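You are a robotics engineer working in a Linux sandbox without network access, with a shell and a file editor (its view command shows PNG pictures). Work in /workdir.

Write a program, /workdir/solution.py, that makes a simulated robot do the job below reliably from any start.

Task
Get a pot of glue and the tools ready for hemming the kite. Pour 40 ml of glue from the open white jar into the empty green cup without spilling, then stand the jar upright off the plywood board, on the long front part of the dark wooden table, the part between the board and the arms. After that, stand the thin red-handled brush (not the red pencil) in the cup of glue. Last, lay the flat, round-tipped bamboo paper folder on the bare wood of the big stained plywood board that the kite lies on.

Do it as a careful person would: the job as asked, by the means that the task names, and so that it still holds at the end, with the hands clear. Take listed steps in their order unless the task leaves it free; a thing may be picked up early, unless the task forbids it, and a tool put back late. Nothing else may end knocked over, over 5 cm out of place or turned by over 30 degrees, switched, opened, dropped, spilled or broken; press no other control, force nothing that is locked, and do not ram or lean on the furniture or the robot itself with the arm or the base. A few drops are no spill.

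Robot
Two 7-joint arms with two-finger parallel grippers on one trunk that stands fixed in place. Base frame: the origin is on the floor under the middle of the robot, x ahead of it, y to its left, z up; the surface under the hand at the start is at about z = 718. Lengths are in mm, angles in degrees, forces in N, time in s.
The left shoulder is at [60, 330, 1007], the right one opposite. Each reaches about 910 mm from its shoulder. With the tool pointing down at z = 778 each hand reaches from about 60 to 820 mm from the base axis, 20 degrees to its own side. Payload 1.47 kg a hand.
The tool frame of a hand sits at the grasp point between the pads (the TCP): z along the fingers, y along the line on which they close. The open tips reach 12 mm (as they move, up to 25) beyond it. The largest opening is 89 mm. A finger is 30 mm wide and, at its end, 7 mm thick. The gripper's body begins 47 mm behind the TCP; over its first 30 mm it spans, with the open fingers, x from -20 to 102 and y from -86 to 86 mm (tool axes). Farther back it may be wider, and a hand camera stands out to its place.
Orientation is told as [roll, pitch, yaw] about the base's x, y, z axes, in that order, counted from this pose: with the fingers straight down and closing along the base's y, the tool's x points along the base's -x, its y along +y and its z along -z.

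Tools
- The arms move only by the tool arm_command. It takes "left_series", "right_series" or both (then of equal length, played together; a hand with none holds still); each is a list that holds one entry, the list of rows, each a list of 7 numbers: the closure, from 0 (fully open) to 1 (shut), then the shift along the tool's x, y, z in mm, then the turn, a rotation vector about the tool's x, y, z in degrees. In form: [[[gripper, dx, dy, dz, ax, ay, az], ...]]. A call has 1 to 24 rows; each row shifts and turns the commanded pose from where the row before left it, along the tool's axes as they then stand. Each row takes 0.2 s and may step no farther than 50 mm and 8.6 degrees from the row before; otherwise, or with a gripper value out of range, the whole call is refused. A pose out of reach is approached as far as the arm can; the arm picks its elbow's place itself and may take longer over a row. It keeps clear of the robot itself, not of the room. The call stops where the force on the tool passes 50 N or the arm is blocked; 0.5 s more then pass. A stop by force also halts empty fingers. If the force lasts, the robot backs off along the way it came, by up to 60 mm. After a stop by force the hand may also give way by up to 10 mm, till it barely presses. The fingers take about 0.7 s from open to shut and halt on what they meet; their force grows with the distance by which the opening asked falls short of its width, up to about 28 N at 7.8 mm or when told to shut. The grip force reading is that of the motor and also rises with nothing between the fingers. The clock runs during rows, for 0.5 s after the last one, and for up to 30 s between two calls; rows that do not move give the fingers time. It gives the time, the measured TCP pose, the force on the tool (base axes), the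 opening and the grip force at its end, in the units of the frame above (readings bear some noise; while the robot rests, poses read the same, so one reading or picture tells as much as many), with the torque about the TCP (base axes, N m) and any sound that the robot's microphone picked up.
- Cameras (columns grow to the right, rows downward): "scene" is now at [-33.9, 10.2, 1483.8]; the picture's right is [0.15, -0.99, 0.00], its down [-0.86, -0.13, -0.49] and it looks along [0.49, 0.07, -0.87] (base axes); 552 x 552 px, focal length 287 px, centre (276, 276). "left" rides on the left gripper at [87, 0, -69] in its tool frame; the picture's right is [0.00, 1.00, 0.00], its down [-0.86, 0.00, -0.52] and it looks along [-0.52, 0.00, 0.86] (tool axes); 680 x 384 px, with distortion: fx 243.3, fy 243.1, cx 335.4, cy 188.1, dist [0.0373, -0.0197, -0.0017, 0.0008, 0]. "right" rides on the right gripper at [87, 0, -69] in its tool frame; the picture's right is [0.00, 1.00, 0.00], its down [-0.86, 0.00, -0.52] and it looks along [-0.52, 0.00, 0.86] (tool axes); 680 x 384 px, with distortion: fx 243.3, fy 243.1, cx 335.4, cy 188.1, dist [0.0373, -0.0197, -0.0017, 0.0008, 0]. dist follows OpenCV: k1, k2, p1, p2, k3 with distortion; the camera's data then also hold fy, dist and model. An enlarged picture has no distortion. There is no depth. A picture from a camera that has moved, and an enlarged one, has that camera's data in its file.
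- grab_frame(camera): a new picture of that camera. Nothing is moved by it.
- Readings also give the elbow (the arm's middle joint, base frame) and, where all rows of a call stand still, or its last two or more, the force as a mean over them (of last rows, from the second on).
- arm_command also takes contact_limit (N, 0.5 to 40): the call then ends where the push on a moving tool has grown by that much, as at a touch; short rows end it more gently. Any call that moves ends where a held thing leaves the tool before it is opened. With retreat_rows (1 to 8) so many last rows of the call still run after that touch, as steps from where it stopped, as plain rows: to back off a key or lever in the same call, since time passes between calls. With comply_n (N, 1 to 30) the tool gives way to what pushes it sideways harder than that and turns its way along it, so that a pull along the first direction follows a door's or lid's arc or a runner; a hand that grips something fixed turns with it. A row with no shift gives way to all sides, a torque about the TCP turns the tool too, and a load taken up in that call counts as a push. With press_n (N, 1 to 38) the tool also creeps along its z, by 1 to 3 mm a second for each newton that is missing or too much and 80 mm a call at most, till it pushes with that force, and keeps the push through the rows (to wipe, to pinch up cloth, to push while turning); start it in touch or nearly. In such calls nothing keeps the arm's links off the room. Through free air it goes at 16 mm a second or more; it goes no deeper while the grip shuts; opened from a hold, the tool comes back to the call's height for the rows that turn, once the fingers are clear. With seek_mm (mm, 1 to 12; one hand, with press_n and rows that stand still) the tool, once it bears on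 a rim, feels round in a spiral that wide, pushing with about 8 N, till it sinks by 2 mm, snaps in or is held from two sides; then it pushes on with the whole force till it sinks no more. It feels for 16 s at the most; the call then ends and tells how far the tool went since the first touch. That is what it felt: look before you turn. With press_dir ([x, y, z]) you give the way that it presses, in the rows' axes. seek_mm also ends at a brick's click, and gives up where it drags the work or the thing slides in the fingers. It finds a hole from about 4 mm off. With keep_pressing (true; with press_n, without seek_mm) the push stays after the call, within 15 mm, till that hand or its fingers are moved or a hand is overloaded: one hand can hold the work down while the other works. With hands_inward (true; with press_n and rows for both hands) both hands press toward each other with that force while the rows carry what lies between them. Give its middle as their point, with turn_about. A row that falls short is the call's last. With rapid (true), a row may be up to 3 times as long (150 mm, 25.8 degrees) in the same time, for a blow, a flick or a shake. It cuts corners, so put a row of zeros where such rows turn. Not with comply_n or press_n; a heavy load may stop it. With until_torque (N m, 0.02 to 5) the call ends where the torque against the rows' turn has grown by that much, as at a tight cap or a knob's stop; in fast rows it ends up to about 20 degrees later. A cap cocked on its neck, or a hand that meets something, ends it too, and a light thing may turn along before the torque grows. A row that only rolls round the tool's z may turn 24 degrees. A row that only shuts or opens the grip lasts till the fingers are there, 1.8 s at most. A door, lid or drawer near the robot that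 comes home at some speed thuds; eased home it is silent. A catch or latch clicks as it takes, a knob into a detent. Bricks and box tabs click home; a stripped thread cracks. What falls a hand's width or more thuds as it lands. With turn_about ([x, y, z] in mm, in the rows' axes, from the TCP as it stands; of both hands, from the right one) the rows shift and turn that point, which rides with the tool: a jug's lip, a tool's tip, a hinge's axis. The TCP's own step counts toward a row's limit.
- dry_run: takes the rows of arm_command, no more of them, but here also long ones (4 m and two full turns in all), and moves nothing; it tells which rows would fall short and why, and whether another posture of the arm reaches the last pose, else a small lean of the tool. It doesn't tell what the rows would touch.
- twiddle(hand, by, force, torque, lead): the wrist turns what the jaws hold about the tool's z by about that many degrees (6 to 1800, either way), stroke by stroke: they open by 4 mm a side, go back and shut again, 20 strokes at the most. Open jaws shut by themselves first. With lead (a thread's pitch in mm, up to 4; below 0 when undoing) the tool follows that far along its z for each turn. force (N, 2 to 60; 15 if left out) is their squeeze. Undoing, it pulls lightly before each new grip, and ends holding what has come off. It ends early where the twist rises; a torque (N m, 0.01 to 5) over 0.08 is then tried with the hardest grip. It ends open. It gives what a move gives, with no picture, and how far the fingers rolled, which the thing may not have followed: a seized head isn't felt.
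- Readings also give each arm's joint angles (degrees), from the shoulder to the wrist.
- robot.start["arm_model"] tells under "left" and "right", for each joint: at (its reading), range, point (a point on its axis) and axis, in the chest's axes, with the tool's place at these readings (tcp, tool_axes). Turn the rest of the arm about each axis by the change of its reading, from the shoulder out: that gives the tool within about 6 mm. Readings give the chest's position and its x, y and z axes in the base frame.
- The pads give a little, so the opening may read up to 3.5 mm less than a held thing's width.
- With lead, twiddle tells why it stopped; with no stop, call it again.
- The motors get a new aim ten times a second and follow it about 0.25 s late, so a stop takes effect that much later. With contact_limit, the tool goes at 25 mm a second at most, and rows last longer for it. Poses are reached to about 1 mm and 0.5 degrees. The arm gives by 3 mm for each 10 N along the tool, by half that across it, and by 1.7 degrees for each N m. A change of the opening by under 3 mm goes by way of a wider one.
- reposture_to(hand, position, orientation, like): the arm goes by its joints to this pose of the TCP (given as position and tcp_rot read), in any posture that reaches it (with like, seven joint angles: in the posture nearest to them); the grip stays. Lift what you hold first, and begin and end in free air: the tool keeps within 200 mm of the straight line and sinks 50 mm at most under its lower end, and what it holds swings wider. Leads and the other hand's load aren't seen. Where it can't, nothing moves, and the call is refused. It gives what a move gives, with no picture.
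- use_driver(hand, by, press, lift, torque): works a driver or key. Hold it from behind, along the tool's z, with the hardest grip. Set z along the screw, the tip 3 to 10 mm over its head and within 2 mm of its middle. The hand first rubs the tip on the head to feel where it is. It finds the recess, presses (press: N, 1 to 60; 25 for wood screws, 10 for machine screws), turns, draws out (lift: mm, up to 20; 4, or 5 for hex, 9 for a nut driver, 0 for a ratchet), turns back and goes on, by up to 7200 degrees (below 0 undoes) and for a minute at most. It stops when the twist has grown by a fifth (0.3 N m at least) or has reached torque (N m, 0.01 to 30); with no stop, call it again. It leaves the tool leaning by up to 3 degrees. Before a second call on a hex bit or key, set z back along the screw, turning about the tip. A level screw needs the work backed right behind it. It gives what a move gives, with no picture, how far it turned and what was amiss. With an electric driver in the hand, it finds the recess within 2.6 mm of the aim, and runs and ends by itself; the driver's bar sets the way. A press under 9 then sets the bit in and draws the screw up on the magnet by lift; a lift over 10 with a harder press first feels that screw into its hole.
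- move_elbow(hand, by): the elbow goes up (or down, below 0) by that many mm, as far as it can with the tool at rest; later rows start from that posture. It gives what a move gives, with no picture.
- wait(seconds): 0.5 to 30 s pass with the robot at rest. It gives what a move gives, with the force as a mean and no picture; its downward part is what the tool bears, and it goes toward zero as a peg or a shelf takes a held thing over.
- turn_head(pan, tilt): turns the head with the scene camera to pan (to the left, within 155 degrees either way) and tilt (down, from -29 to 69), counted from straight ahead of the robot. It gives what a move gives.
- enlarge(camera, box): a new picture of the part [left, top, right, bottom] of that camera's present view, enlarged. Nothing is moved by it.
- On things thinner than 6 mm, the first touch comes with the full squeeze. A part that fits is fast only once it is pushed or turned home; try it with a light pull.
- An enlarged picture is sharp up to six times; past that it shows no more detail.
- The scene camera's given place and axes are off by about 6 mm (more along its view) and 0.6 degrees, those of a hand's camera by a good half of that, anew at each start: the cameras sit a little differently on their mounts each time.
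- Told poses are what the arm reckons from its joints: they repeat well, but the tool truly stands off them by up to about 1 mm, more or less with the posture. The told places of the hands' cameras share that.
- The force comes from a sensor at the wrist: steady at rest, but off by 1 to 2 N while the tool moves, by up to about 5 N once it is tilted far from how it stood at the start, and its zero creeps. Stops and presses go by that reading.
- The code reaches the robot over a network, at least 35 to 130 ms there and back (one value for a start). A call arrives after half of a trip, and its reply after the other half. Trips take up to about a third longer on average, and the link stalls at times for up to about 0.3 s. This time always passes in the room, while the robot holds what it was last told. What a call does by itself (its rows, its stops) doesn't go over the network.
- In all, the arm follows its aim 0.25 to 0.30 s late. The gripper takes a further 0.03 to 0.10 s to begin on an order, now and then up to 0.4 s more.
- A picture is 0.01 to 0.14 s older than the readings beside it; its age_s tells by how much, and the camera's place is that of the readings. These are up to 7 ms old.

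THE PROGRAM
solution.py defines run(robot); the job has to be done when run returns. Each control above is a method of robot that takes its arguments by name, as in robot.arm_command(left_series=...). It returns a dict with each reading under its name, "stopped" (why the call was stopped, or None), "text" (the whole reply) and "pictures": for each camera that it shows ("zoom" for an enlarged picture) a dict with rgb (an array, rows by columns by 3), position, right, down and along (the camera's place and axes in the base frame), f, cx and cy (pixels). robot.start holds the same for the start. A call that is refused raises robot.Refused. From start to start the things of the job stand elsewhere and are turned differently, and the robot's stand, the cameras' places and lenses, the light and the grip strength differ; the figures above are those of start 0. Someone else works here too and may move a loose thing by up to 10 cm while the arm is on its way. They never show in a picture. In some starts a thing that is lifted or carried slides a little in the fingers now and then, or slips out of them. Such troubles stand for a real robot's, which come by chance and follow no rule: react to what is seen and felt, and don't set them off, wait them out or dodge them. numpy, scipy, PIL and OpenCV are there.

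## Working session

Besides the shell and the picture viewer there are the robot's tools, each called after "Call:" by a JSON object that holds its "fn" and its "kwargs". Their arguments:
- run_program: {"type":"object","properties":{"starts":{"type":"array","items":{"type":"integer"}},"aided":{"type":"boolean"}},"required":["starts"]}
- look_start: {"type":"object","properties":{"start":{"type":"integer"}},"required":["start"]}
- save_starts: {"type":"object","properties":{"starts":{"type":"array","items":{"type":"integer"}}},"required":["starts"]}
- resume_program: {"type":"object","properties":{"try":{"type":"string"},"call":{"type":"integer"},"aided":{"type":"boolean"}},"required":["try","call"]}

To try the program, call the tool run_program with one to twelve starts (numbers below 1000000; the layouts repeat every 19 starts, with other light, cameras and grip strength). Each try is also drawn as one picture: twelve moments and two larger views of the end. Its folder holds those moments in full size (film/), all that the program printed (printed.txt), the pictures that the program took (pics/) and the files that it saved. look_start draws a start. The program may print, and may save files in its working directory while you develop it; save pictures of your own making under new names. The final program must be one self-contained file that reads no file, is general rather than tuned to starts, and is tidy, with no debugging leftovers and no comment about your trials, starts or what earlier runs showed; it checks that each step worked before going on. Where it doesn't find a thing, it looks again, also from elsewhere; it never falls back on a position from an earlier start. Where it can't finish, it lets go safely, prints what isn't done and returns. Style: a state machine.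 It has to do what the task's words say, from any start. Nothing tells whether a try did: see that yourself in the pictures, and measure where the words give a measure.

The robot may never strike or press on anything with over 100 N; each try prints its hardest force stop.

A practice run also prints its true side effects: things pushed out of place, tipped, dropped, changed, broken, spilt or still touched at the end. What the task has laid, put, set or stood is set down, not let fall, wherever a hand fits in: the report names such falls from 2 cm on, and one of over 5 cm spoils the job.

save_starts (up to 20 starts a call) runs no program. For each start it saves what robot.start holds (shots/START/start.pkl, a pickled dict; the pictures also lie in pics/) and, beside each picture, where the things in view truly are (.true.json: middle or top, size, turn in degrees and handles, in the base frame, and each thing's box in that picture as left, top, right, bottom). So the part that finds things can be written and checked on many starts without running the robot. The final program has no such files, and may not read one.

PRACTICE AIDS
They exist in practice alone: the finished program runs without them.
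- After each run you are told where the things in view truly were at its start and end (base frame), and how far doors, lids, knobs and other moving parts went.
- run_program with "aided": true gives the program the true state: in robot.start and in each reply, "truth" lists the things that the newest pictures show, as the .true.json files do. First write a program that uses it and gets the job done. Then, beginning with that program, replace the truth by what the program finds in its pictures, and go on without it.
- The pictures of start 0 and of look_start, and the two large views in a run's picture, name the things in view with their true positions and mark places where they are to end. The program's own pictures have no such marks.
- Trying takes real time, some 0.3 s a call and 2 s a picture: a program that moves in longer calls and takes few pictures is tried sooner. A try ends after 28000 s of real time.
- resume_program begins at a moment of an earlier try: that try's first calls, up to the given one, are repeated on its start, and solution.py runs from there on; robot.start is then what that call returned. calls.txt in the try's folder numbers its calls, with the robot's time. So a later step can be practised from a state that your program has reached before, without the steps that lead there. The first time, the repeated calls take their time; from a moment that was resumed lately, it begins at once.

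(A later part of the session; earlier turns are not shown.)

```bash
cd /workdir && cat dev/src/e_job*
```

```text
# ---------------------------------------------------------------- the job

class State(Enum):
    SURVEY = auto()
    TAKE_JAR = auto()
    BRING_JAR = auto()
    POUR = auto()
    CHECK_LEVEL = auto()
    SET_JAR_DOWN = auto()
    TAKE_BRUSH = auto()
    MOVE_BRUSH = auto()
    BRING_BRUSH = auto()
    STAND_BRUSH = auto()
    TAKE_FOLDER = auto()
    LAY_FOLDER = auto()
    RECOVER = auto()
    PUT_BACK = auto()
    GIVE_UP = auto()
    DONE = auto()


Step = namedtuple("Step", "words take carry release")
STEPS = {
    "glue": Step("pour the glue into the cup", State.TAKE_JAR, State.BRING_JAR, State.SET_JAR_DOWN),
    "jar": Step("stand the jar on the table", State.TAKE_JAR, State.SET_JAR_DOWN, State.SET_JAR_DOWN),
    "brush": Step("stand the brush in the cup", State.TAKE_BRUSH, State.BRING_BRUSH, State.PUT_BACK),
    "folder": Step("lay the folder on the board", State.TAKE_FOLDER, State.LAY_FOLDER, State.PUT_BACK),
}

Grip = namedtuple("Grip", "opening width slack")
GRIPS = {"jar": Grip(Arm.FULL_OPENING, 62, 12), "brush": Grip(38, BRUSH_WIDTH, 4.5), "folder": Grip(50, FOLDER_WIDTH, 6)}


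class Job:
    """The state machine: each state is a method that returns the next state."""

    TRIES, TRIES_PER_HOLD = 16, 4

    def __init__(self, robot):
        self.link = Link(robot)
        self.head = Head(self.link)
        self.arms = [Arm(self.link, "right"), Arm(self.link, "left")]
        self.state = State.SURVEY
        self.done = dict.fromkeys(STEPS, False)
        self.tries, self.blocks = Counter(), Counter()
        self.things, self.surfaces = {}, None
        self.held = self.hold = self.grasp = self.grasp_posture = self.lens_error = None
        self.recoveries = 0
        self.heading, self.lean = 0.0, level(0)
        self.glue, self.deepest_tilt, self.dose_tilt = 0.0, 0.0, DOSE_TILT
        self.tilts = self.pouring_tilts()

    @property
    def step(self):
        return next((name for name in STEPS if not self.done[name]), None)

    def perform(self, state):
        return getattr(self, state.name.lower())()

    def run(self):
        while self.state is not State.DONE:
            if self.tries[self.step] > self.TRIES:
                self.state = State.GIVE_UP
            try:
                self.state = self.perform(self.state)
            except Setback as setback:
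                print(f"{self.state.name}: {setback}")
                self.tries[self.step] += setback.tries
                has_slipped = self.held is not None and not self.is_holding(self.held)
                self.blocks[self.state] += isinstance(setback, Blocked) and not has_slipped
                self.state = STEPS[self.step].release if isinstance(setback, BadHold) else State.RECOVER

    # ---- looking

    def glimpse(self, name, overview):
        """Find a thing in the overview and then in a closer picture from the head; or None."""
        rough = FINDERS[name](overview, WORK_AREA)
        if rough is None:
            return None
        area = square_around(rough.at, 130)
        return FINDERS[name](self.head.look(corners(area, 100)), area)

    def other_views(self):
        """Pictures of the work area part by part: from the head, then from a free hand above it."""
        for area in quarters(WORK_AREA):
            yield self.head.look(corners(area, 100)), area
        for area, arm in product(quarters(WORK_AREA), self.arms):
            middle = area.mean(0)
            pose = arm.viewing_pose(middle, arm.bearing(middle), 70, 400)
            if not (self.held and arm is self.arm) and arm.posture(pose) is not None:
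                arm.swing_to(pose, arm.posture(pose))
                picture = arm.look(corners(area, 100))
                arm.park()
                yield picture, area

    def locate(self, name, overview):
        findings = (FINDERS[name](picture, area) for picture, area in self.other_views())
        thing = self.glimpse(name, overview) or next(filter(None, findings), None)
        if thing is None:
            raise Lost(f"the {name} was not found")
        self.things[name] = thing
        return thing

    def confirm(self, name, reach, others=()):
        """Find a thing again with the hand's camera, and the others too where they show."""
        area = square_around(self.things[name].at, reach + 100)
        picture = self.arm.look(corners(area, 100))
        seen = FINDERS[name](picture, area)
        if seen is None:
            raise Blocked(f"the {name} does not show where it was")
        if apart(seen.at, self.things[name].at) > reach:
            raise Setback(f"the {name} has moved")
        self.things[name] = seen
        for other in others:
            near = FINDERS[other](picture, square_around(self.things[other].at, 35))
            self.things[other] = near or self.things[other]
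        return seen

    def align_head(self, cup):
        """Correct the head camera's place by the cup, which the hand has just seen from close by."""
        area = square_around(cup.at, 70)
        seen = find_cup(self.head.look(corners(area, 100)), area)
        if seen and apart(seen.at, cup.at) < 40:
            self.head.correction += cup.at - seen.at

    def survey(self):
        """Look over the table with the arms out of the way, check what is done and choose what comes next."""
        for arm in self.arms:
            arm.park()
        self.head.aim(WORK_AREA.mean(0))
        overview = self.head.look(corners(WORK_AREA, 100))
        self.surfaces = Surfaces(overview)
        cup, jar = self.locate("cup", overview), self.locate("jar", overview)
        self.done["jar"] = self.done["jar"] and self.surfaces.is_on_table(jar)
        if self.done["glue"]:
            self.done["brush"] = is_brush_in_cup(self.head.look(corners(square_around(cup.at, 60), 150)), cup)
        if self.step == "brush":
            self.locate("brush", overview)
        if self.step in ("folder", None):
            folder = self.locate("folder", overview)
            self.done["folder"] = self.done["folder"] and self.surfaces.is_on_board(folder)
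        else:
            self.things["folder"] = self.glimpse("folder", overview)
        if self.step is None:
            print(f"All done; the level of the glue in the cup reads {self.glue:.0f} ml.")
            return State.DONE
        self.tries[self.step] += 1
        return STEPS[self.step].take

    # ---- choosing a way

    def columns(self, with_jar=True):
        """What stands up from the table, as upright columns; the cup comes first."""
        cup, jar = self.things["cup"].at, self.things["jar"].at
        columns = [(*cup[:2], CUP_RIM, TABLE_Z + CUP_HEIGHT)] + self.surfaces.columns()
        if with_jar:
            columns.append((*jar[:2], JAR_RADIUS, BOARD_Z + JAR_HEIGHT))
        if self.done["brush"]:
            columns += [(*(cup + out * self.lean)[:2], 0.3 * out, TABLE_Z + 50 + 1.25 * out) for out in (40, 60, 80)]
        return columns

    def pick(self, routes, from_here):
        """The best route, or a later one if moves of this state were blocked before; or None."""
        usable = (found for found in routes if found and (not from_here or found.arm.can_follow(found.poses)))
        best = list(islice(usable, 1 + self.blocks[self.state]))
        return best[self.blocks[self.state] % len(best)] if best else None

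    def choose(self, routes, from_here=True):
        found = self.pick(routes, from_here)
        if found is None:
            raise NoWay("no way was found")
        return found

    # ---- taking and holding

    def is_holding(self, name):
        return self.arm.closure == 1 and abs(self.arm.opening - GRIPS[name].width) < GRIPS[name].slack

    def check_hold(self):
        if not self.is_holding(self.held):
            raise Setback(f"the {self.held} has left the fingers")

    def grip(self, name):
        self.arm.set_opening(0)
        if not self.is_holding(name):
            raise Setback(f"the fingers did not close on the {name}")
        self.grasp, self.grasp_posture, self.recoveries = self.arm.pose, self.arm.joints, 0

    def lift(self, name):
        self.held = name
        self.arm.move(shifted(self.grasp, 15 * UP), step=5)
        self.check_hold()
        self.arm.move(shifted(self.grasp, CARRY_HEIGHT * UP), step=15)
        self.check_hold()

    def let_go(self):
        self.arm.set_opening(GRIPS[self.held].opening)
        self.held = None

    def plan_from_above(self, name, approaches, onward):
        """Bring an open hand over the thing and plan the grasp from what that hand sees."""
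        def routes(arms, postures):
            return take_routes(arms, postures, approaches, GRIPS[name].opening, self.columns(name != "jar"), onward)

        for _ in range(2):
            found = self.choose(routes(self.arms, [None, None]), from_here=False)
            if found.arm is not self.arm:
                self.arm.park()
            self.arm = found.arm
            self.arm.swing_to(found.poses[0], found.first_posture)
            self.arm.set_opening(GRIPS[name].opening)
            self.confirm(name, 120, [other for other in ("cup", "jar") if other != name])
            found = self.pick(routes([self.arm], [self.arm.joints]), from_here=True)
            if found:
                return found.poses
        raise Blocked(f"the {name} cannot be reached")

    def close_in(self, name, approaches, onward):
        """Come near the thing in stages, making sure at each that it is still there; give the grasp."""
        lookout, *stages, grasp = self.plan_from_above(name, approaches, onward)
        planned = seen = self.things[name]
        self.arm.move(lookout, shifted(stages[0], 30 * UP))
        for stage in stages:
            self.arm.move(shifted(stage, seen.at - planned.at), step=15, contact_limit=4)
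            seen = self.confirm(name, 14)
            agreement = 1.0 if name == "jar" else seen.along @ planned.along
            if (abs(agreement) if name == "folder" else agreement) < 0.97:
                raise Setback(f"the {name} has turned")
        return shifted(grasp, seen.at - planned.at)

    def pick_up_flat(self, name, approaches, onward):
        """Feel for the surface beside a flat thing, pinch it and lift it a little."""
        opening, width, _ = GRIPS[name]
        grasp = self.close_in(name, lambda arm: approaches(arm, self.things[name], opening), onward)
        self.arm.move(shifted(grasp, 15 * UP), step=15)
        self.arm.touch_down(grasp.p[2], 7)
        self.arm.move(shifted(self.arm.pose, (finger_reach(width) - finger_reach(opening) + 1.2) * UP))
        self.grip(name)
        self.lift(name)

    def take_to_board(self, name):
        """Pick up a flat thing so that it can be laid on the board."""
        places = self.surfaces.places_on_board()
        self.pick_up_flat(name, middle_approaches, lambda arm, posture, lifted: board_routes(
            arm, posture, lifted, middle_hold(lifted, self.things[name]), places, self.columns()))
        self.hold = middle_hold(self.arm.pose, self.things[name])

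    def lay_on_board(self):
        arm = self.arm
        routes = board_routes(arm, arm.joints, arm.pose, self.hold, self.surfaces.places_on_board(), self.columns())
        *way, down, _ = self.choose(routes).poses
        arm.move(*way, shifted(down, 14 * UP), step=25, turn=7)
        self.check_hold()
        arm.touch_down(down.p[2], 8)
        self.check_hold()
        arm.move(shifted(arm.pose, 0.7 * UP))
        self.let_go()
        arm.rise(back=30)

    # ---- the glue

    def see_jar(self):
        """How the jar sits in the fingers, allowing for the camera's error; or None."""
        pose = self.arm.pose
        picture = self.arm.look(in_room(pose, list(product((25, 65), (-42, 42), (-55, 25)))))
        return find_held_jar(picture, Pose(in_room(pose, self.lens_error), pose.R))

    def follow_jar(self):
        """Make sure that the jar is held and follow it if it has slid or turned; tell whether its mouth showed."""
        self.check_hold()
        hold = self.see_jar()
        if hold and np.linalg.norm(hold.point - self.hold.point) > 5.5:
            # The picture tells a small turn poorly from a slide, so only a part of it is believed.
            self.hold = Hold(hold.point, hold.dip - np.clip(0.6 * (hold.dip - JAR_GRIP_DIP), -4, 4))
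        return hold is not None

    def watch_jar(self):
        """Make sure that the jar is held well enough for pouring; before the glue runs, any slide is worth a new grasp."""
        allowed = 0 if self.deepest_tilt < FIRST_TILT + 3 and self.tries[self.step] < 5 else 12
        if not self.follow_jar() or np.linalg.norm(self.hold.point - JAR_HOLD.point) > allowed:
            raise BadHold("the jar has slid in the fingers")

    def pour_routes(self, arm, posture, start):
        return pour_routes(arm, posture, start, self.hold, self.things["cup"], self.columns(with_jar=False))

    def take_jar(self):
        self.hold, self.lens_error = JAR_HOLD, np.zeros(3)
        grasp = self.close_in("jar", lambda arm: jar_approaches(arm, self.things["jar"]), self.pour_routes)
        self.arm.move(grasp, step=10, contact_limit=4)
        self.grip("jar")
        seen = self.see_jar()
        if seen is None or np.linalg.norm(seen.point - JAR_HOLD.point) > 15:
            raise Setback("the jar does not stand in the middle of the fingers")
        self.lens_error = seen.point - JAR_HOLD.point
        self.lift("jar")
        return STEPS[self.step].carry

    def tilt_jar(self, *tilts, turn, higher=0.0):
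        poses = [pour_pose(self.hold, self.things["cup"], self.heading, tilt, higher) for tilt in tilts]
        self.arm.move(*poses, step=20, turn=turn)

    def read_level(self):
        """Measure the glue in the cup, which must still stand under the jar; tell whether the level showed."""
        expected = self.things["cup"].at + CUP_HEIGHT * UP
        picture = self.arm.look(circle(expected, CUP_RIM + 10, around(12)))
        rim = find_rim(picture, expected)
        if rim is None or apart(rim, expected) > 13:
            raise Setback("the cup is not where it was")
        glue = glue_in_cup(picture, rim)
        if glue is not None:
            self.glue = glue
        return glue is not None

    def bring_jar(self):
        arm = self.arm
        self.watch_jar()
        poses = self.choose(self.pour_routes(arm, arm.joints, arm.pose)).poses
        self.heading = facing(poses[-1])
        arm.move(*poses[:-len(POURING)], step=25, turn=7)
        self.watch_jar()
        self.confirm("cup", 120)
        self.tilt_jar(DRY_TILT, turn=5, higher=30)
        self.confirm("cup", 20)
        self.tilt_jar(DRY_TILT, turn=4)
        self.watch_jar()
        self.confirm("cup", 12)
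        self.read_level()
        if not self.tilts or self.glue > GLUE_ML + 4:
            return State.CHECK_LEVEL
        self.tilts = self.pouring_tilts()
        return State.POUR

    def pouring_tilts(self):
        """Steadily on to the tilt that gives the dose, and staying there till the flow dies down.

        Glue that has once stopped clings to the lip and needs a nudge beyond that tilt to run again.
        """
        is_stalled = self.deepest_tilt > self.dose_tilt - 9
        onset = [self.dose_tilt + 6] if is_stalled else np.linspace(FIRST_TILT, self.dose_tilt, 7)
        return [*onset, *[self.dose_tilt] * 3]

    def jar_tilt(self):
        return dip_of(self.arm.pose) - self.hold.dip

    def pour(self):
        """Go on to the next tilt, with an eye on the jar, the cup and the level."""
        tilt = self.tilts.pop(0)
        if self.jar_tilt() < 70:
            self.tilt_jar(70, *[on for on in (82, 90) if on < tilt - 5], tilt - 2.5, turn=3)
        self.deepest_tilt = max(self.deepest_tilt, tilt)
        self.tilt_jar(tilt, turn=1.05 if tilt > self.jar_tilt() else 4)
        self.watch_jar()
        if self.read_level() and self.glue > GLUE_ML + 14:
            self.tilts = []
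        return State.POUR if self.tilts else State.CHECK_LEVEL

    def check_level(self):
        """Stop the flow and measure the glue at rest; pour more if it is too little."""
        self.tilt_jar(*[back for back in (80, 70) if back < self.jar_tilt()], DRY_TILT, turn=4)
        self.link.wait(1.5)
        if not self.read_level():
            raise Setback("the level of the glue does not show")
        if self.glue > GLUE_ML - 5:
            self.done["glue"] = True
            return State.SET_JAR_DOWN
        if self.dose_tilt > LAST_TILT:
            print("The jar gives no more glue.")
            return State.GIVE_UP
        self.dose_tilt += min(0.7 * (GLUE_ML - self.glue) / ML_PER_DEGREE, 5)
        self.tilts = self.pouring_tilts()
        return State.POUR

    def right_jar(self):
        """Bring the jar upright with its lip staying over the same spot, so that drips follow the rest."""
        pose, tilt = self.arm.pose, self.jar_tilt()
        lip = in_room(pose, lip_of(self.hold).point)
        higher = max(0.0, lip[2] - TABLE_Z - lip_height(tilt))
        spot = Thing(at_height(lip, TABLE_Z))
        if tilt > 25:
            self.arm.move(*[pour_pose(self.hold, spot, facing(pose), back, max(higher, 15 * (back < 60)))
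                            for back in (80, 62, 50, 30, 0) if back < tilt - 2], step=25, turn=5)
            self.link.wait(1.5)

    def jar_down_routes(self):
        """To the table's front part once the glue is poured; till then rather back to where the jar stood.

        A jar that has turned too far in the fingers is set on the edge of its base.
        """
        arm, columns = self.arm, self.columns(with_jar=False)
        spots = self.surfaces.places_for_jar(self.things["cup"], self.things["folder"], arm.side)
        onward = [(spot, sideways(arm, spot, angle)) for spot, angle in product(spots, (45, 30, 60, 15, 80))], 35
        back = [(self.things["jar"].at, facing(self.grasp))], 0
        for tilt, (places, room) in product((0, 12), (onward, back) if self.done["glue"] else (back, onward)):
            yield from jar_down_routes(arm, self.hold, places, columns, room, tilt)

    def set_jar_down(self):
        arm = self.arm
        self.right_jar()
        self.follow_jar()
        *way, down, _, _ = self.choose(self.jar_down_routes()).poses
        mouth, tilt = in_room(down, self.hold.point), dip_of(down) - self.hold.dip
        arm.move(*way, step=25, turn=6)
        is_known = self.follow_jar()
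        down = held_pose(self.hold, mouth, facing(down), tilt)
        if is_known:
            arm.move(shifted(down, 18 * UP), step=12, turn=4)
        arm.touch_down(down.p[2], 12 if is_known else CARRY_HEIGHT)
        self.check_hold()
        self.let_go()
        self.done["jar"] = self.done["glue"]
        arm.rise(back=85)
        return State.SURVEY

    # ---- the brush

    def brush_routes(self, arm, posture, start, hold):
        return brush_routes(arm, posture, start, hold, self.things["cup"], self.things["folder"], self.columns())

    def watch_brush(self):
        """Make sure that the brush is held and measure how; give the picture."""
        self.check_hold()
        pose = self.arm.pose
        picture = self.arm.look(in_room(pose, list(product((75, -200), (-40, 40), [BRUSH_DEPTH]))))
        hold = find_held_brush(picture, pose)
        if hold is None:
            raise BadHold("the brush does not lie well in the fingers")
        self.hold = hold
        return picture

    def take_brush(self):
        try:
            self.pick_up_flat("brush", handle_approaches,
                              lambda arm, posture, lifted: self.brush_routes(arm, posture, lifted, brush_hold(lifted)))
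        except NoWay:
            return State.MOVE_BRUSH
        return State.BRING_BRUSH

    def move_brush(self):
        """Lay a brush that cannot be taken by the end of its handle where it can."""
        self.take_to_board("brush")
        self.lay_on_board()
        return State.SURVEY

    def bring_brush(self):
        arm = self.arm
        self.watch_brush()
        poses = self.choose(self.brush_routes(arm, arm.joints, arm.pose, self.hold)).poses
        self.heading = facing(poses[-1])
        arm.move(*poses[:-5], step=25, turn=7)
        self.check_hold()
        self.align_head(self.confirm("cup", 120))
        return State.STAND_BRUSH

    def stand_brush(self):
        arm = self.arm

        def poses(stages):
            return brush_poses(self.hold, self.things["cup"], self.heading, stages)

        self.watch_brush()
        arm.move(*poses(BRUSH_TO_RIM), step=25, turn=6)
        if not is_cup_under_brush(self.watch_brush(), arm.pose):
            raise Setback("the cup is not under the brush")
        self.lean = level(self.heading)
        arm.move(*poses(BRUSH_TO_RIM[-1:] + BRUSH_TO_FLOOR), step=8, contact_limit=4)
        self.check_hold()
        self.let_go()
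        arm.rise(back=70)
        return State.SURVEY

    # ---- the folder

    def take_folder(self):
        self.take_to_board("folder")
        return State.LAY_FOLDER

    def lay_folder(self):
        self.lay_on_board()
        self.done["folder"] = True
        return State.SURVEY

    # ---- when something goes wrong

    def withdraw(self):
        """Bring the hand, with what it still holds, up into free air."""
        arm = self.arm
        if self.held and not self.is_holding(self.held):
            self.held = None
        if self.held == "jar":
            self.right_jar()
        if not self.held and arm.closure == 1 and arm.opening > 1.5:
            arm.set_opening(min(Arm.FULL_OPENING, arm.opening + 30))
        arm.rise(back=50 if not self.held and arm.pose.p[2] < FREE_Z - 50 else 0)

    def step_aside(self):
        """Carry what is held toward the arm's own side, so that the head sees the cup."""
        arm = self.arm
        goals = (shifted(arm.pose, 200 * level(arm.side * angle)) for angle in (90, 130, 50, 170))
        found = self.pick((route(arm, [goal], self.columns(self.held != "jar"), arm.joints) for goal in goals), from_here=True)
        if found and apart(arm.pose.p, self.things["cup"].at) < 200:
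            arm.move(*found.poses, step=25)

    def recover(self):
        """Get clear; then start the step afresh, or go on with what is still held."""
        self.recoveries += 1
        self.withdraw()
        if not self.held:
            return State.SURVEY
        if self.recoveries > self.TRIES_PER_HOLD:
            return STEPS[self.step].release
        if self.step in ("glue", "brush"):
            self.step_aside()
            self.locate("cup", self.head.look(corners(WORK_AREA, 100)))
        return STEPS[self.step].carry

    def put_back(self):
        """Lay the flat thing down where it was taken from and let go of it."""
        arm = self.arm
        if apart(arm.pose.p, self.grasp.p) > 10:
            self.withdraw()
            above = arm.above(self.grasp)
            routes = carry_routes(arm, arm.joints, arm.pose, [[above]], hand_spheres(arm.opening), self.columns())
            found = self.pick(routes, from_here=True)
            if found:
                arm.move(*found.poses, step=25, turn=6)
            else:
                arm.swing_to(above, self.grasp_posture)
        arm.move(shifted(self.grasp, 35 * UP), step=20)
        arm.touch_down(self.grasp.p[2], 12)
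        arm.set_opening(arm.opening + 30)
        self.held = None
        return State.RECOVER

    def give_up(self):
        print("Not done: " + "; ".join(STEPS[name].words for name in STEPS if not self.done[name]))
        try:
            if self.held and self.is_holding(self.held):
                self.perform(STEPS[self.step].release)
            self.withdraw()
        except Setback as setback:
            print(f"The hand could not be cleared: {setback}")
        return State.DONE


def run(robot):
    Job(robot).run()
```

```bash
cd /workdir && cat dev/src/a_head.py dev/src/z_exp6.py dev/src/z_log.py
```

```text
"""Pour 40 ml of glue into the cup, put the jar down, stand the brush in the cup, lay the folder on the board.

The head camera finds the things and the hand cameras confirm them from close by.  The glue is dosed
by the jar's tilt and checked by its level in the cup.  Lengths are in mm, angles in degrees.
"""
import math
from collections import Counter, namedtuple
from enum import Enum, auto
from functools import cache
from itertools import islice, product

import cv2
import numpy as np
from scipy import ndimage
from scipy.optimize import least_squares
from scipy.spatial.transform import Rotation

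TABLE_Z = 718.0
BOARD_Z = 720.0
FRONT_PART = 555.0

JAR_HEIGHT = 92.0
JAR_RADIUS = 33.5
JAR_MOUTH = 28.3
JAR_BORE = 23.7
JAR_GRIP_HEIGHT = 37.0
JAR_GRIP_DIP = 22.0

CUP_HEIGHT = 85.0
CUP_RIM = 38.3
CUP_FLOOR = 4.5
CUP_BORE_FLOOR = 29.8
CUP_BORE_TOP = 36.8

BRUSH_LENGTH = 173.0
BRUSH_HANDLE = 137.0
BRUSH_WIDTH = 7.0
BRUSH_GRIP = 36.0
BRUSH_DEPTH = 22.5

FOLDER_LENGTH = 149.0
FOLDER_WIDTH = 22.0

GLUE_ML = 40.0
DRY_TILT, FIRST_TILT, DOSE_TILT, LAST_TILT = 62.0, 78.5, 93.8, 106.0
ML_PER_DEGREE = 2.5

FREE_Z = 960.0
CARRY_HEIGHT = 42.0
WORK_AREA = np.array([[195.0, -640.0, TABLE_Z], [960.0, 380.0, TABLE_Z]])

UP = np.array([0.0, 0.0, 1.0])
TOOL_DOWN = np.diag([-1.0, 1.0, -1.0])

Pose = namedtuple("Pose", "p R")
Thing = namedtuple("Thing", "at along", defaults=[None])
Hold = namedtuple("Hold", "point dip")


class Setback(Exception):
    """A step did not work out; the state machine decides what to try next."""

    tries = 1


class Lost(Setback):
    """A thing shows in no view, which uses up many of the step's tries."""

    tries = 6


class Blocked(Setback):
    """A move could not be carried out, so another route should be tried."""


class NoWay(Setback):
    """No route was found for a move."""


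class BadHold(Setback):
    """A thing sits in the fingers so that it cannot be used."""


class Refusal(Blocked):
    """The robot refused a call and moved nothing."""


# ---------------------------------------------------------------- geometry

def unit(v):
    return v / np.linalg.norm(v)


def level(heading):
    """The horizontal unit vector of a heading."""
    return np.array([math.cos(math.radians(heading)), math.sin(math.radians(heading)), 0.0])


def heading_of(v):
    return math.degrees(math.atan2(v[1], v[0]))


def wrap(angle):
    return (angle + 180.0) % 360.0 - 180.0


def at_height(point, z):
    return np.array([point[0], point[1], z])


def apart(a, b):
    """The horizontal distance of two points."""
    return math.hypot(a[0] - b[0], a[1] - b[1])


def tool_axes(heading, dip):
    """Fingers along `heading`, sunk by `dip`, closing horizontally, the camera on top."""
    ahead, s, c = level(heading), math.sin(math.radians(dip)), math.cos(math.radians(dip))
    x, z = ahead * s + UP * c, ahead * c - UP * s
    return np.column_stack([x, np.cross(z, x), z])


def facing(pose):
    """The heading that `tool_axes` would take for this pose."""
    return heading_of(np.cross(UP, pose.R[:, 1]))


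def dip_of(pose):
    return math.degrees(math.atan2(-pose.R[2, 2], pose.R[2, 0]))


def in_room(pose, points):
    """Points of the tool frame in the base frame."""
    return pose.p + np.asarray(points) @ pose.R.T


def in_tool(pose, points):
    return (np.asarray(points) - pose.p) @ pose.R


def turn_vector(R):
    return Rotation.from_matrix(R).as_rotvec()


def angle_between(Ra, Rb):
    return math.degrees(np.linalg.norm(turn_vector(Ra.T @ Rb)))


def shifted(pose, by):
    return Pose(pose.p + by, pose.R)


def backed_off(pose, distance):
    return shifted(pose, -distance * pose.R[:, 2])


def raised(pose, z):
    return Pose(at_height(pose.p, z), pose.R)


def subdivide(start, poses, step, turn):
    """The poses of a path from `start`, no two farther apart than `step` and `turn`."""
    path = []
    for goal in poses:
        spin = turn_vector(start.R.T @ goal.R)
        count = max(np.linalg.norm(goal.p - start.p) / step, math.degrees(np.linalg.norm(spin)) / turn)
        count = max(1, math.ceil(count - 0.02))
        for k in np.arange(1, count + 1) / count:
            path.append(Pose(start.p + (goal.p - start.p) * k, start.R @ Rotation.from_rotvec(spin * k).as_matrix()))
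        start = goal
    return path


def around(count):
    return np.linspace(0, 2 * math.pi, count, endpoint=False)


def circle(centre, radius, angles):
    """Points of a horizontal circle; radius and angles (radians) broadcast."""
    ring = np.stack([np.cos(angles), np.sin(angles), np.zeros_like(angles)], -1)
    return np.asarray(centre) + np.asarray(radius)[..., None] * ring


def square_around(centre, half):
    return np.array([centre - [half, half, 0], centre + [half, half, 0]])


def quarters(area):
    """Four overlapping parts of a rectangle."""
    size = area[1] - area[0]
    return [area[0] + size * [[x, y, 0], [x + 0.6, y + 0.6, 0]] for x, y in product((0, 0.4), repeat=2)]


def corners(area, height):
    """The corners of the box that stands on a rectangle of the table."""
    return np.array(list(product(area[:, 0], area[:, 1], (TABLE_Z, TABLE_Z + height))))


_tilt = Job.tilt_jar
def tilt_jar(self, *tilts, **k):
    cup = self.things["cup"]
    if self.state in (State.POUR, State.CHECK_LEVEL):
        self.things["cup"] = Thing(cup.at - 100 * level(self.heading))
    try:
        _tilt(self, *tilts, **k)
    finally:
        self.things["cup"] = cup
Job.tilt_jar = tilt_jar
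_read = Job.read_level
def read_level(self):
    try:
        _read(self)
    except Setback:
        pass
    self.glue = 40.0 if self.state is State.CHECK_LEVEL else 0.0
    if self.state is State.POUR and len(self.tilts) == CASE.get("left"):
        print("R cut at", round(self.deepest_tilt, 1))
        CASE.clear()
        raise Setback("cut")
    return True
Job.read_level = read_level
_check = Job.check_level
def check_level(self):
    _check(self)
    self.right_jar()
    return State.DONE
Job.check_level = check_level
_run = run
def run(robot):
    global CASE
    CASE = {"left": 3 + int(abs(robot.start["left_position"][0]) * 10) % 4}
    _run(robot)
# ================= logging scaffolding (practice only)
import json, os, builtins, time as _time
def print(*a):
    with open("dbg.txt", "a") as f:
        builtins.print(*a, file=f)
    if not str(a[0]).startswith(" ") and not (len(a) > 1 and a[1] == "call"):
        builtins.print(*[str(x)[:90] for x in a])
NAMES = {"jar": "glue jar", "cup": "rinse cup", "brush": "glue brush", "folder": "bamboo paper folder"}
TRUTH = {}
LOG = []
CUR = {"n": 0}
_call = Link.call
def call(self, control, **arguments):
    CUR["n"] += 1
    reply = _call(self, control, **arguments)
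    if reply.get("stopped"):
        print("   stop", CUR["n"], control, reply["stopped"][:75], reply[JOB.arm.name + "_position"], reply[JOB.arm.name + "_contact_force"])
    if control == "dry_run" and "every row" not in reply["text"]:
        print("   dry", CUR["n"], reply["text"][:250])
    for line in reply["text"].split("\n"):
        if "sound" in line or "heard" in line:
            print("   ", CUR["n"], line)
    if reply.get("pictures"):
        seen = {t["name"]: t for t in reply.get("truth", [])}
        for k, n in NAMES.items():
            if n in seen:
                old = TRUTH.get(n)
                if old and JOB.held != k and np.linalg.norm(np.array(old["centre"]) - seen[n]["centre"]) > 2:
                    print("   moved", CUR["n"], JOB.state.name, k, old["centre"], old["yaw"], "->", seen[n]["centre"], seen[n]["yaw"], seen[n]["tilt"])
        TRUTH.update(seen)
        LOG.append(dict(n=CUR["n"], state=JOB.state.name, held=JOB.held, arm=JOB.arm.name, camera=arguments.get("camera"), done=int(sum(JOB.done.values())),
                        p=JOB.arm.pose.p.tolist(), R=JOB.arm.pose.R.tolist(), opening=JOB.arm.opening, time=self.readings["time"],
                        truth={k: seen.get(n) for k, n in {**NAMES, "board": "plywood work board"}.items()}))
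        json.dump(LOG, open("log.json", "w"))
    return reply
Link.call = call
def spy(name, after):
    f = getattr(Job, name)
    def wrapped(self, *a, **k):
        r = f(self, *a, **k)
        after(self, r, *a)
        return r
    setattr(Job, name, wrapped)
def err(name, thing):
    t = TRUTH.get(NAMES[name])
    return (thing.at[:2] - (t["centre"][:2] if t else 0)).round(1) if thing else None
for _n, _f in list(FINDERS.items()):
    def _w(picture, area, f=_f, n=_n):
        r = f(picture, area)
        LOG[-1].setdefault("finds", []).append([n, area.tolist(), None if r is None else r.at.tolist()])
        json.dump(LOG, open("log.json", "w"))
        return r
    FINDERS[_n] = _w
spy("confirm", lambda self, r, name, *a: print("   confirm", CUR["n"], name, err(name, r)))
spy("glimpse", lambda self, r, name, *a: print("   glimpse", CUR["n"], name, err(name, r)))
spy("align_head", lambda self, r, *a: print("   head", self.head.correction.round(1)))
def after_level(self, r):
    LOG[-1]["tag"] = f"{self.state.name[:4]} {self.jar_tilt():.1f} {self.glue:.1f}"
    print("   level", CUR["n"], self.state.name, f"tilt {self.jar_tilt():.1f} true", TRUTH.get("glue jar", {}).get("tilt"), f"ml {self.glue:.1f}", r, "hold", self.hold.point.round(1), round(self.hold.dip, 1))
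spy("read_level", after_level)
spy("watch_brush", lambda self, r: print("   brush", CUR["n"], self.hold.point.round(1), round(self.hold.dip, 1)))
spy("take_jar", lambda self, r: print("   lens error", self.lens_error.round(1)))
def after_jar(self, r):
    t = TRUTH.get("glue jar")
    print("   jar", CUR["n"], r and (r.point.round(1).tolist(), round(float(r.dip))), t and (in_tool(self.arm.pose, t["centre"]).round().tolist(), round(dip_of(self.arm.pose) - t["tilt"])))
spy("see_jar", after_jar)
for state in State:
    if state is not State.DONE:
        def wrapped(self, f=getattr(Job, state.name.lower()), state=state):
            print(state.name, "call", CUR["n"], "t", self.link.readings["time"], "cpu", round(_time.process_time()), self.arm.name, np.round(self.arm.reading("joint angles")).astype(int).tolist(), "w", self.arm.opening)
            return f(self)
        setattr(Job, state.name.lower(), wrapped)
def run(robot):
    global JOB
    JOB = Job(robot)
    JOB.run()
    print("END t", JOB.link.readings["time"])
```

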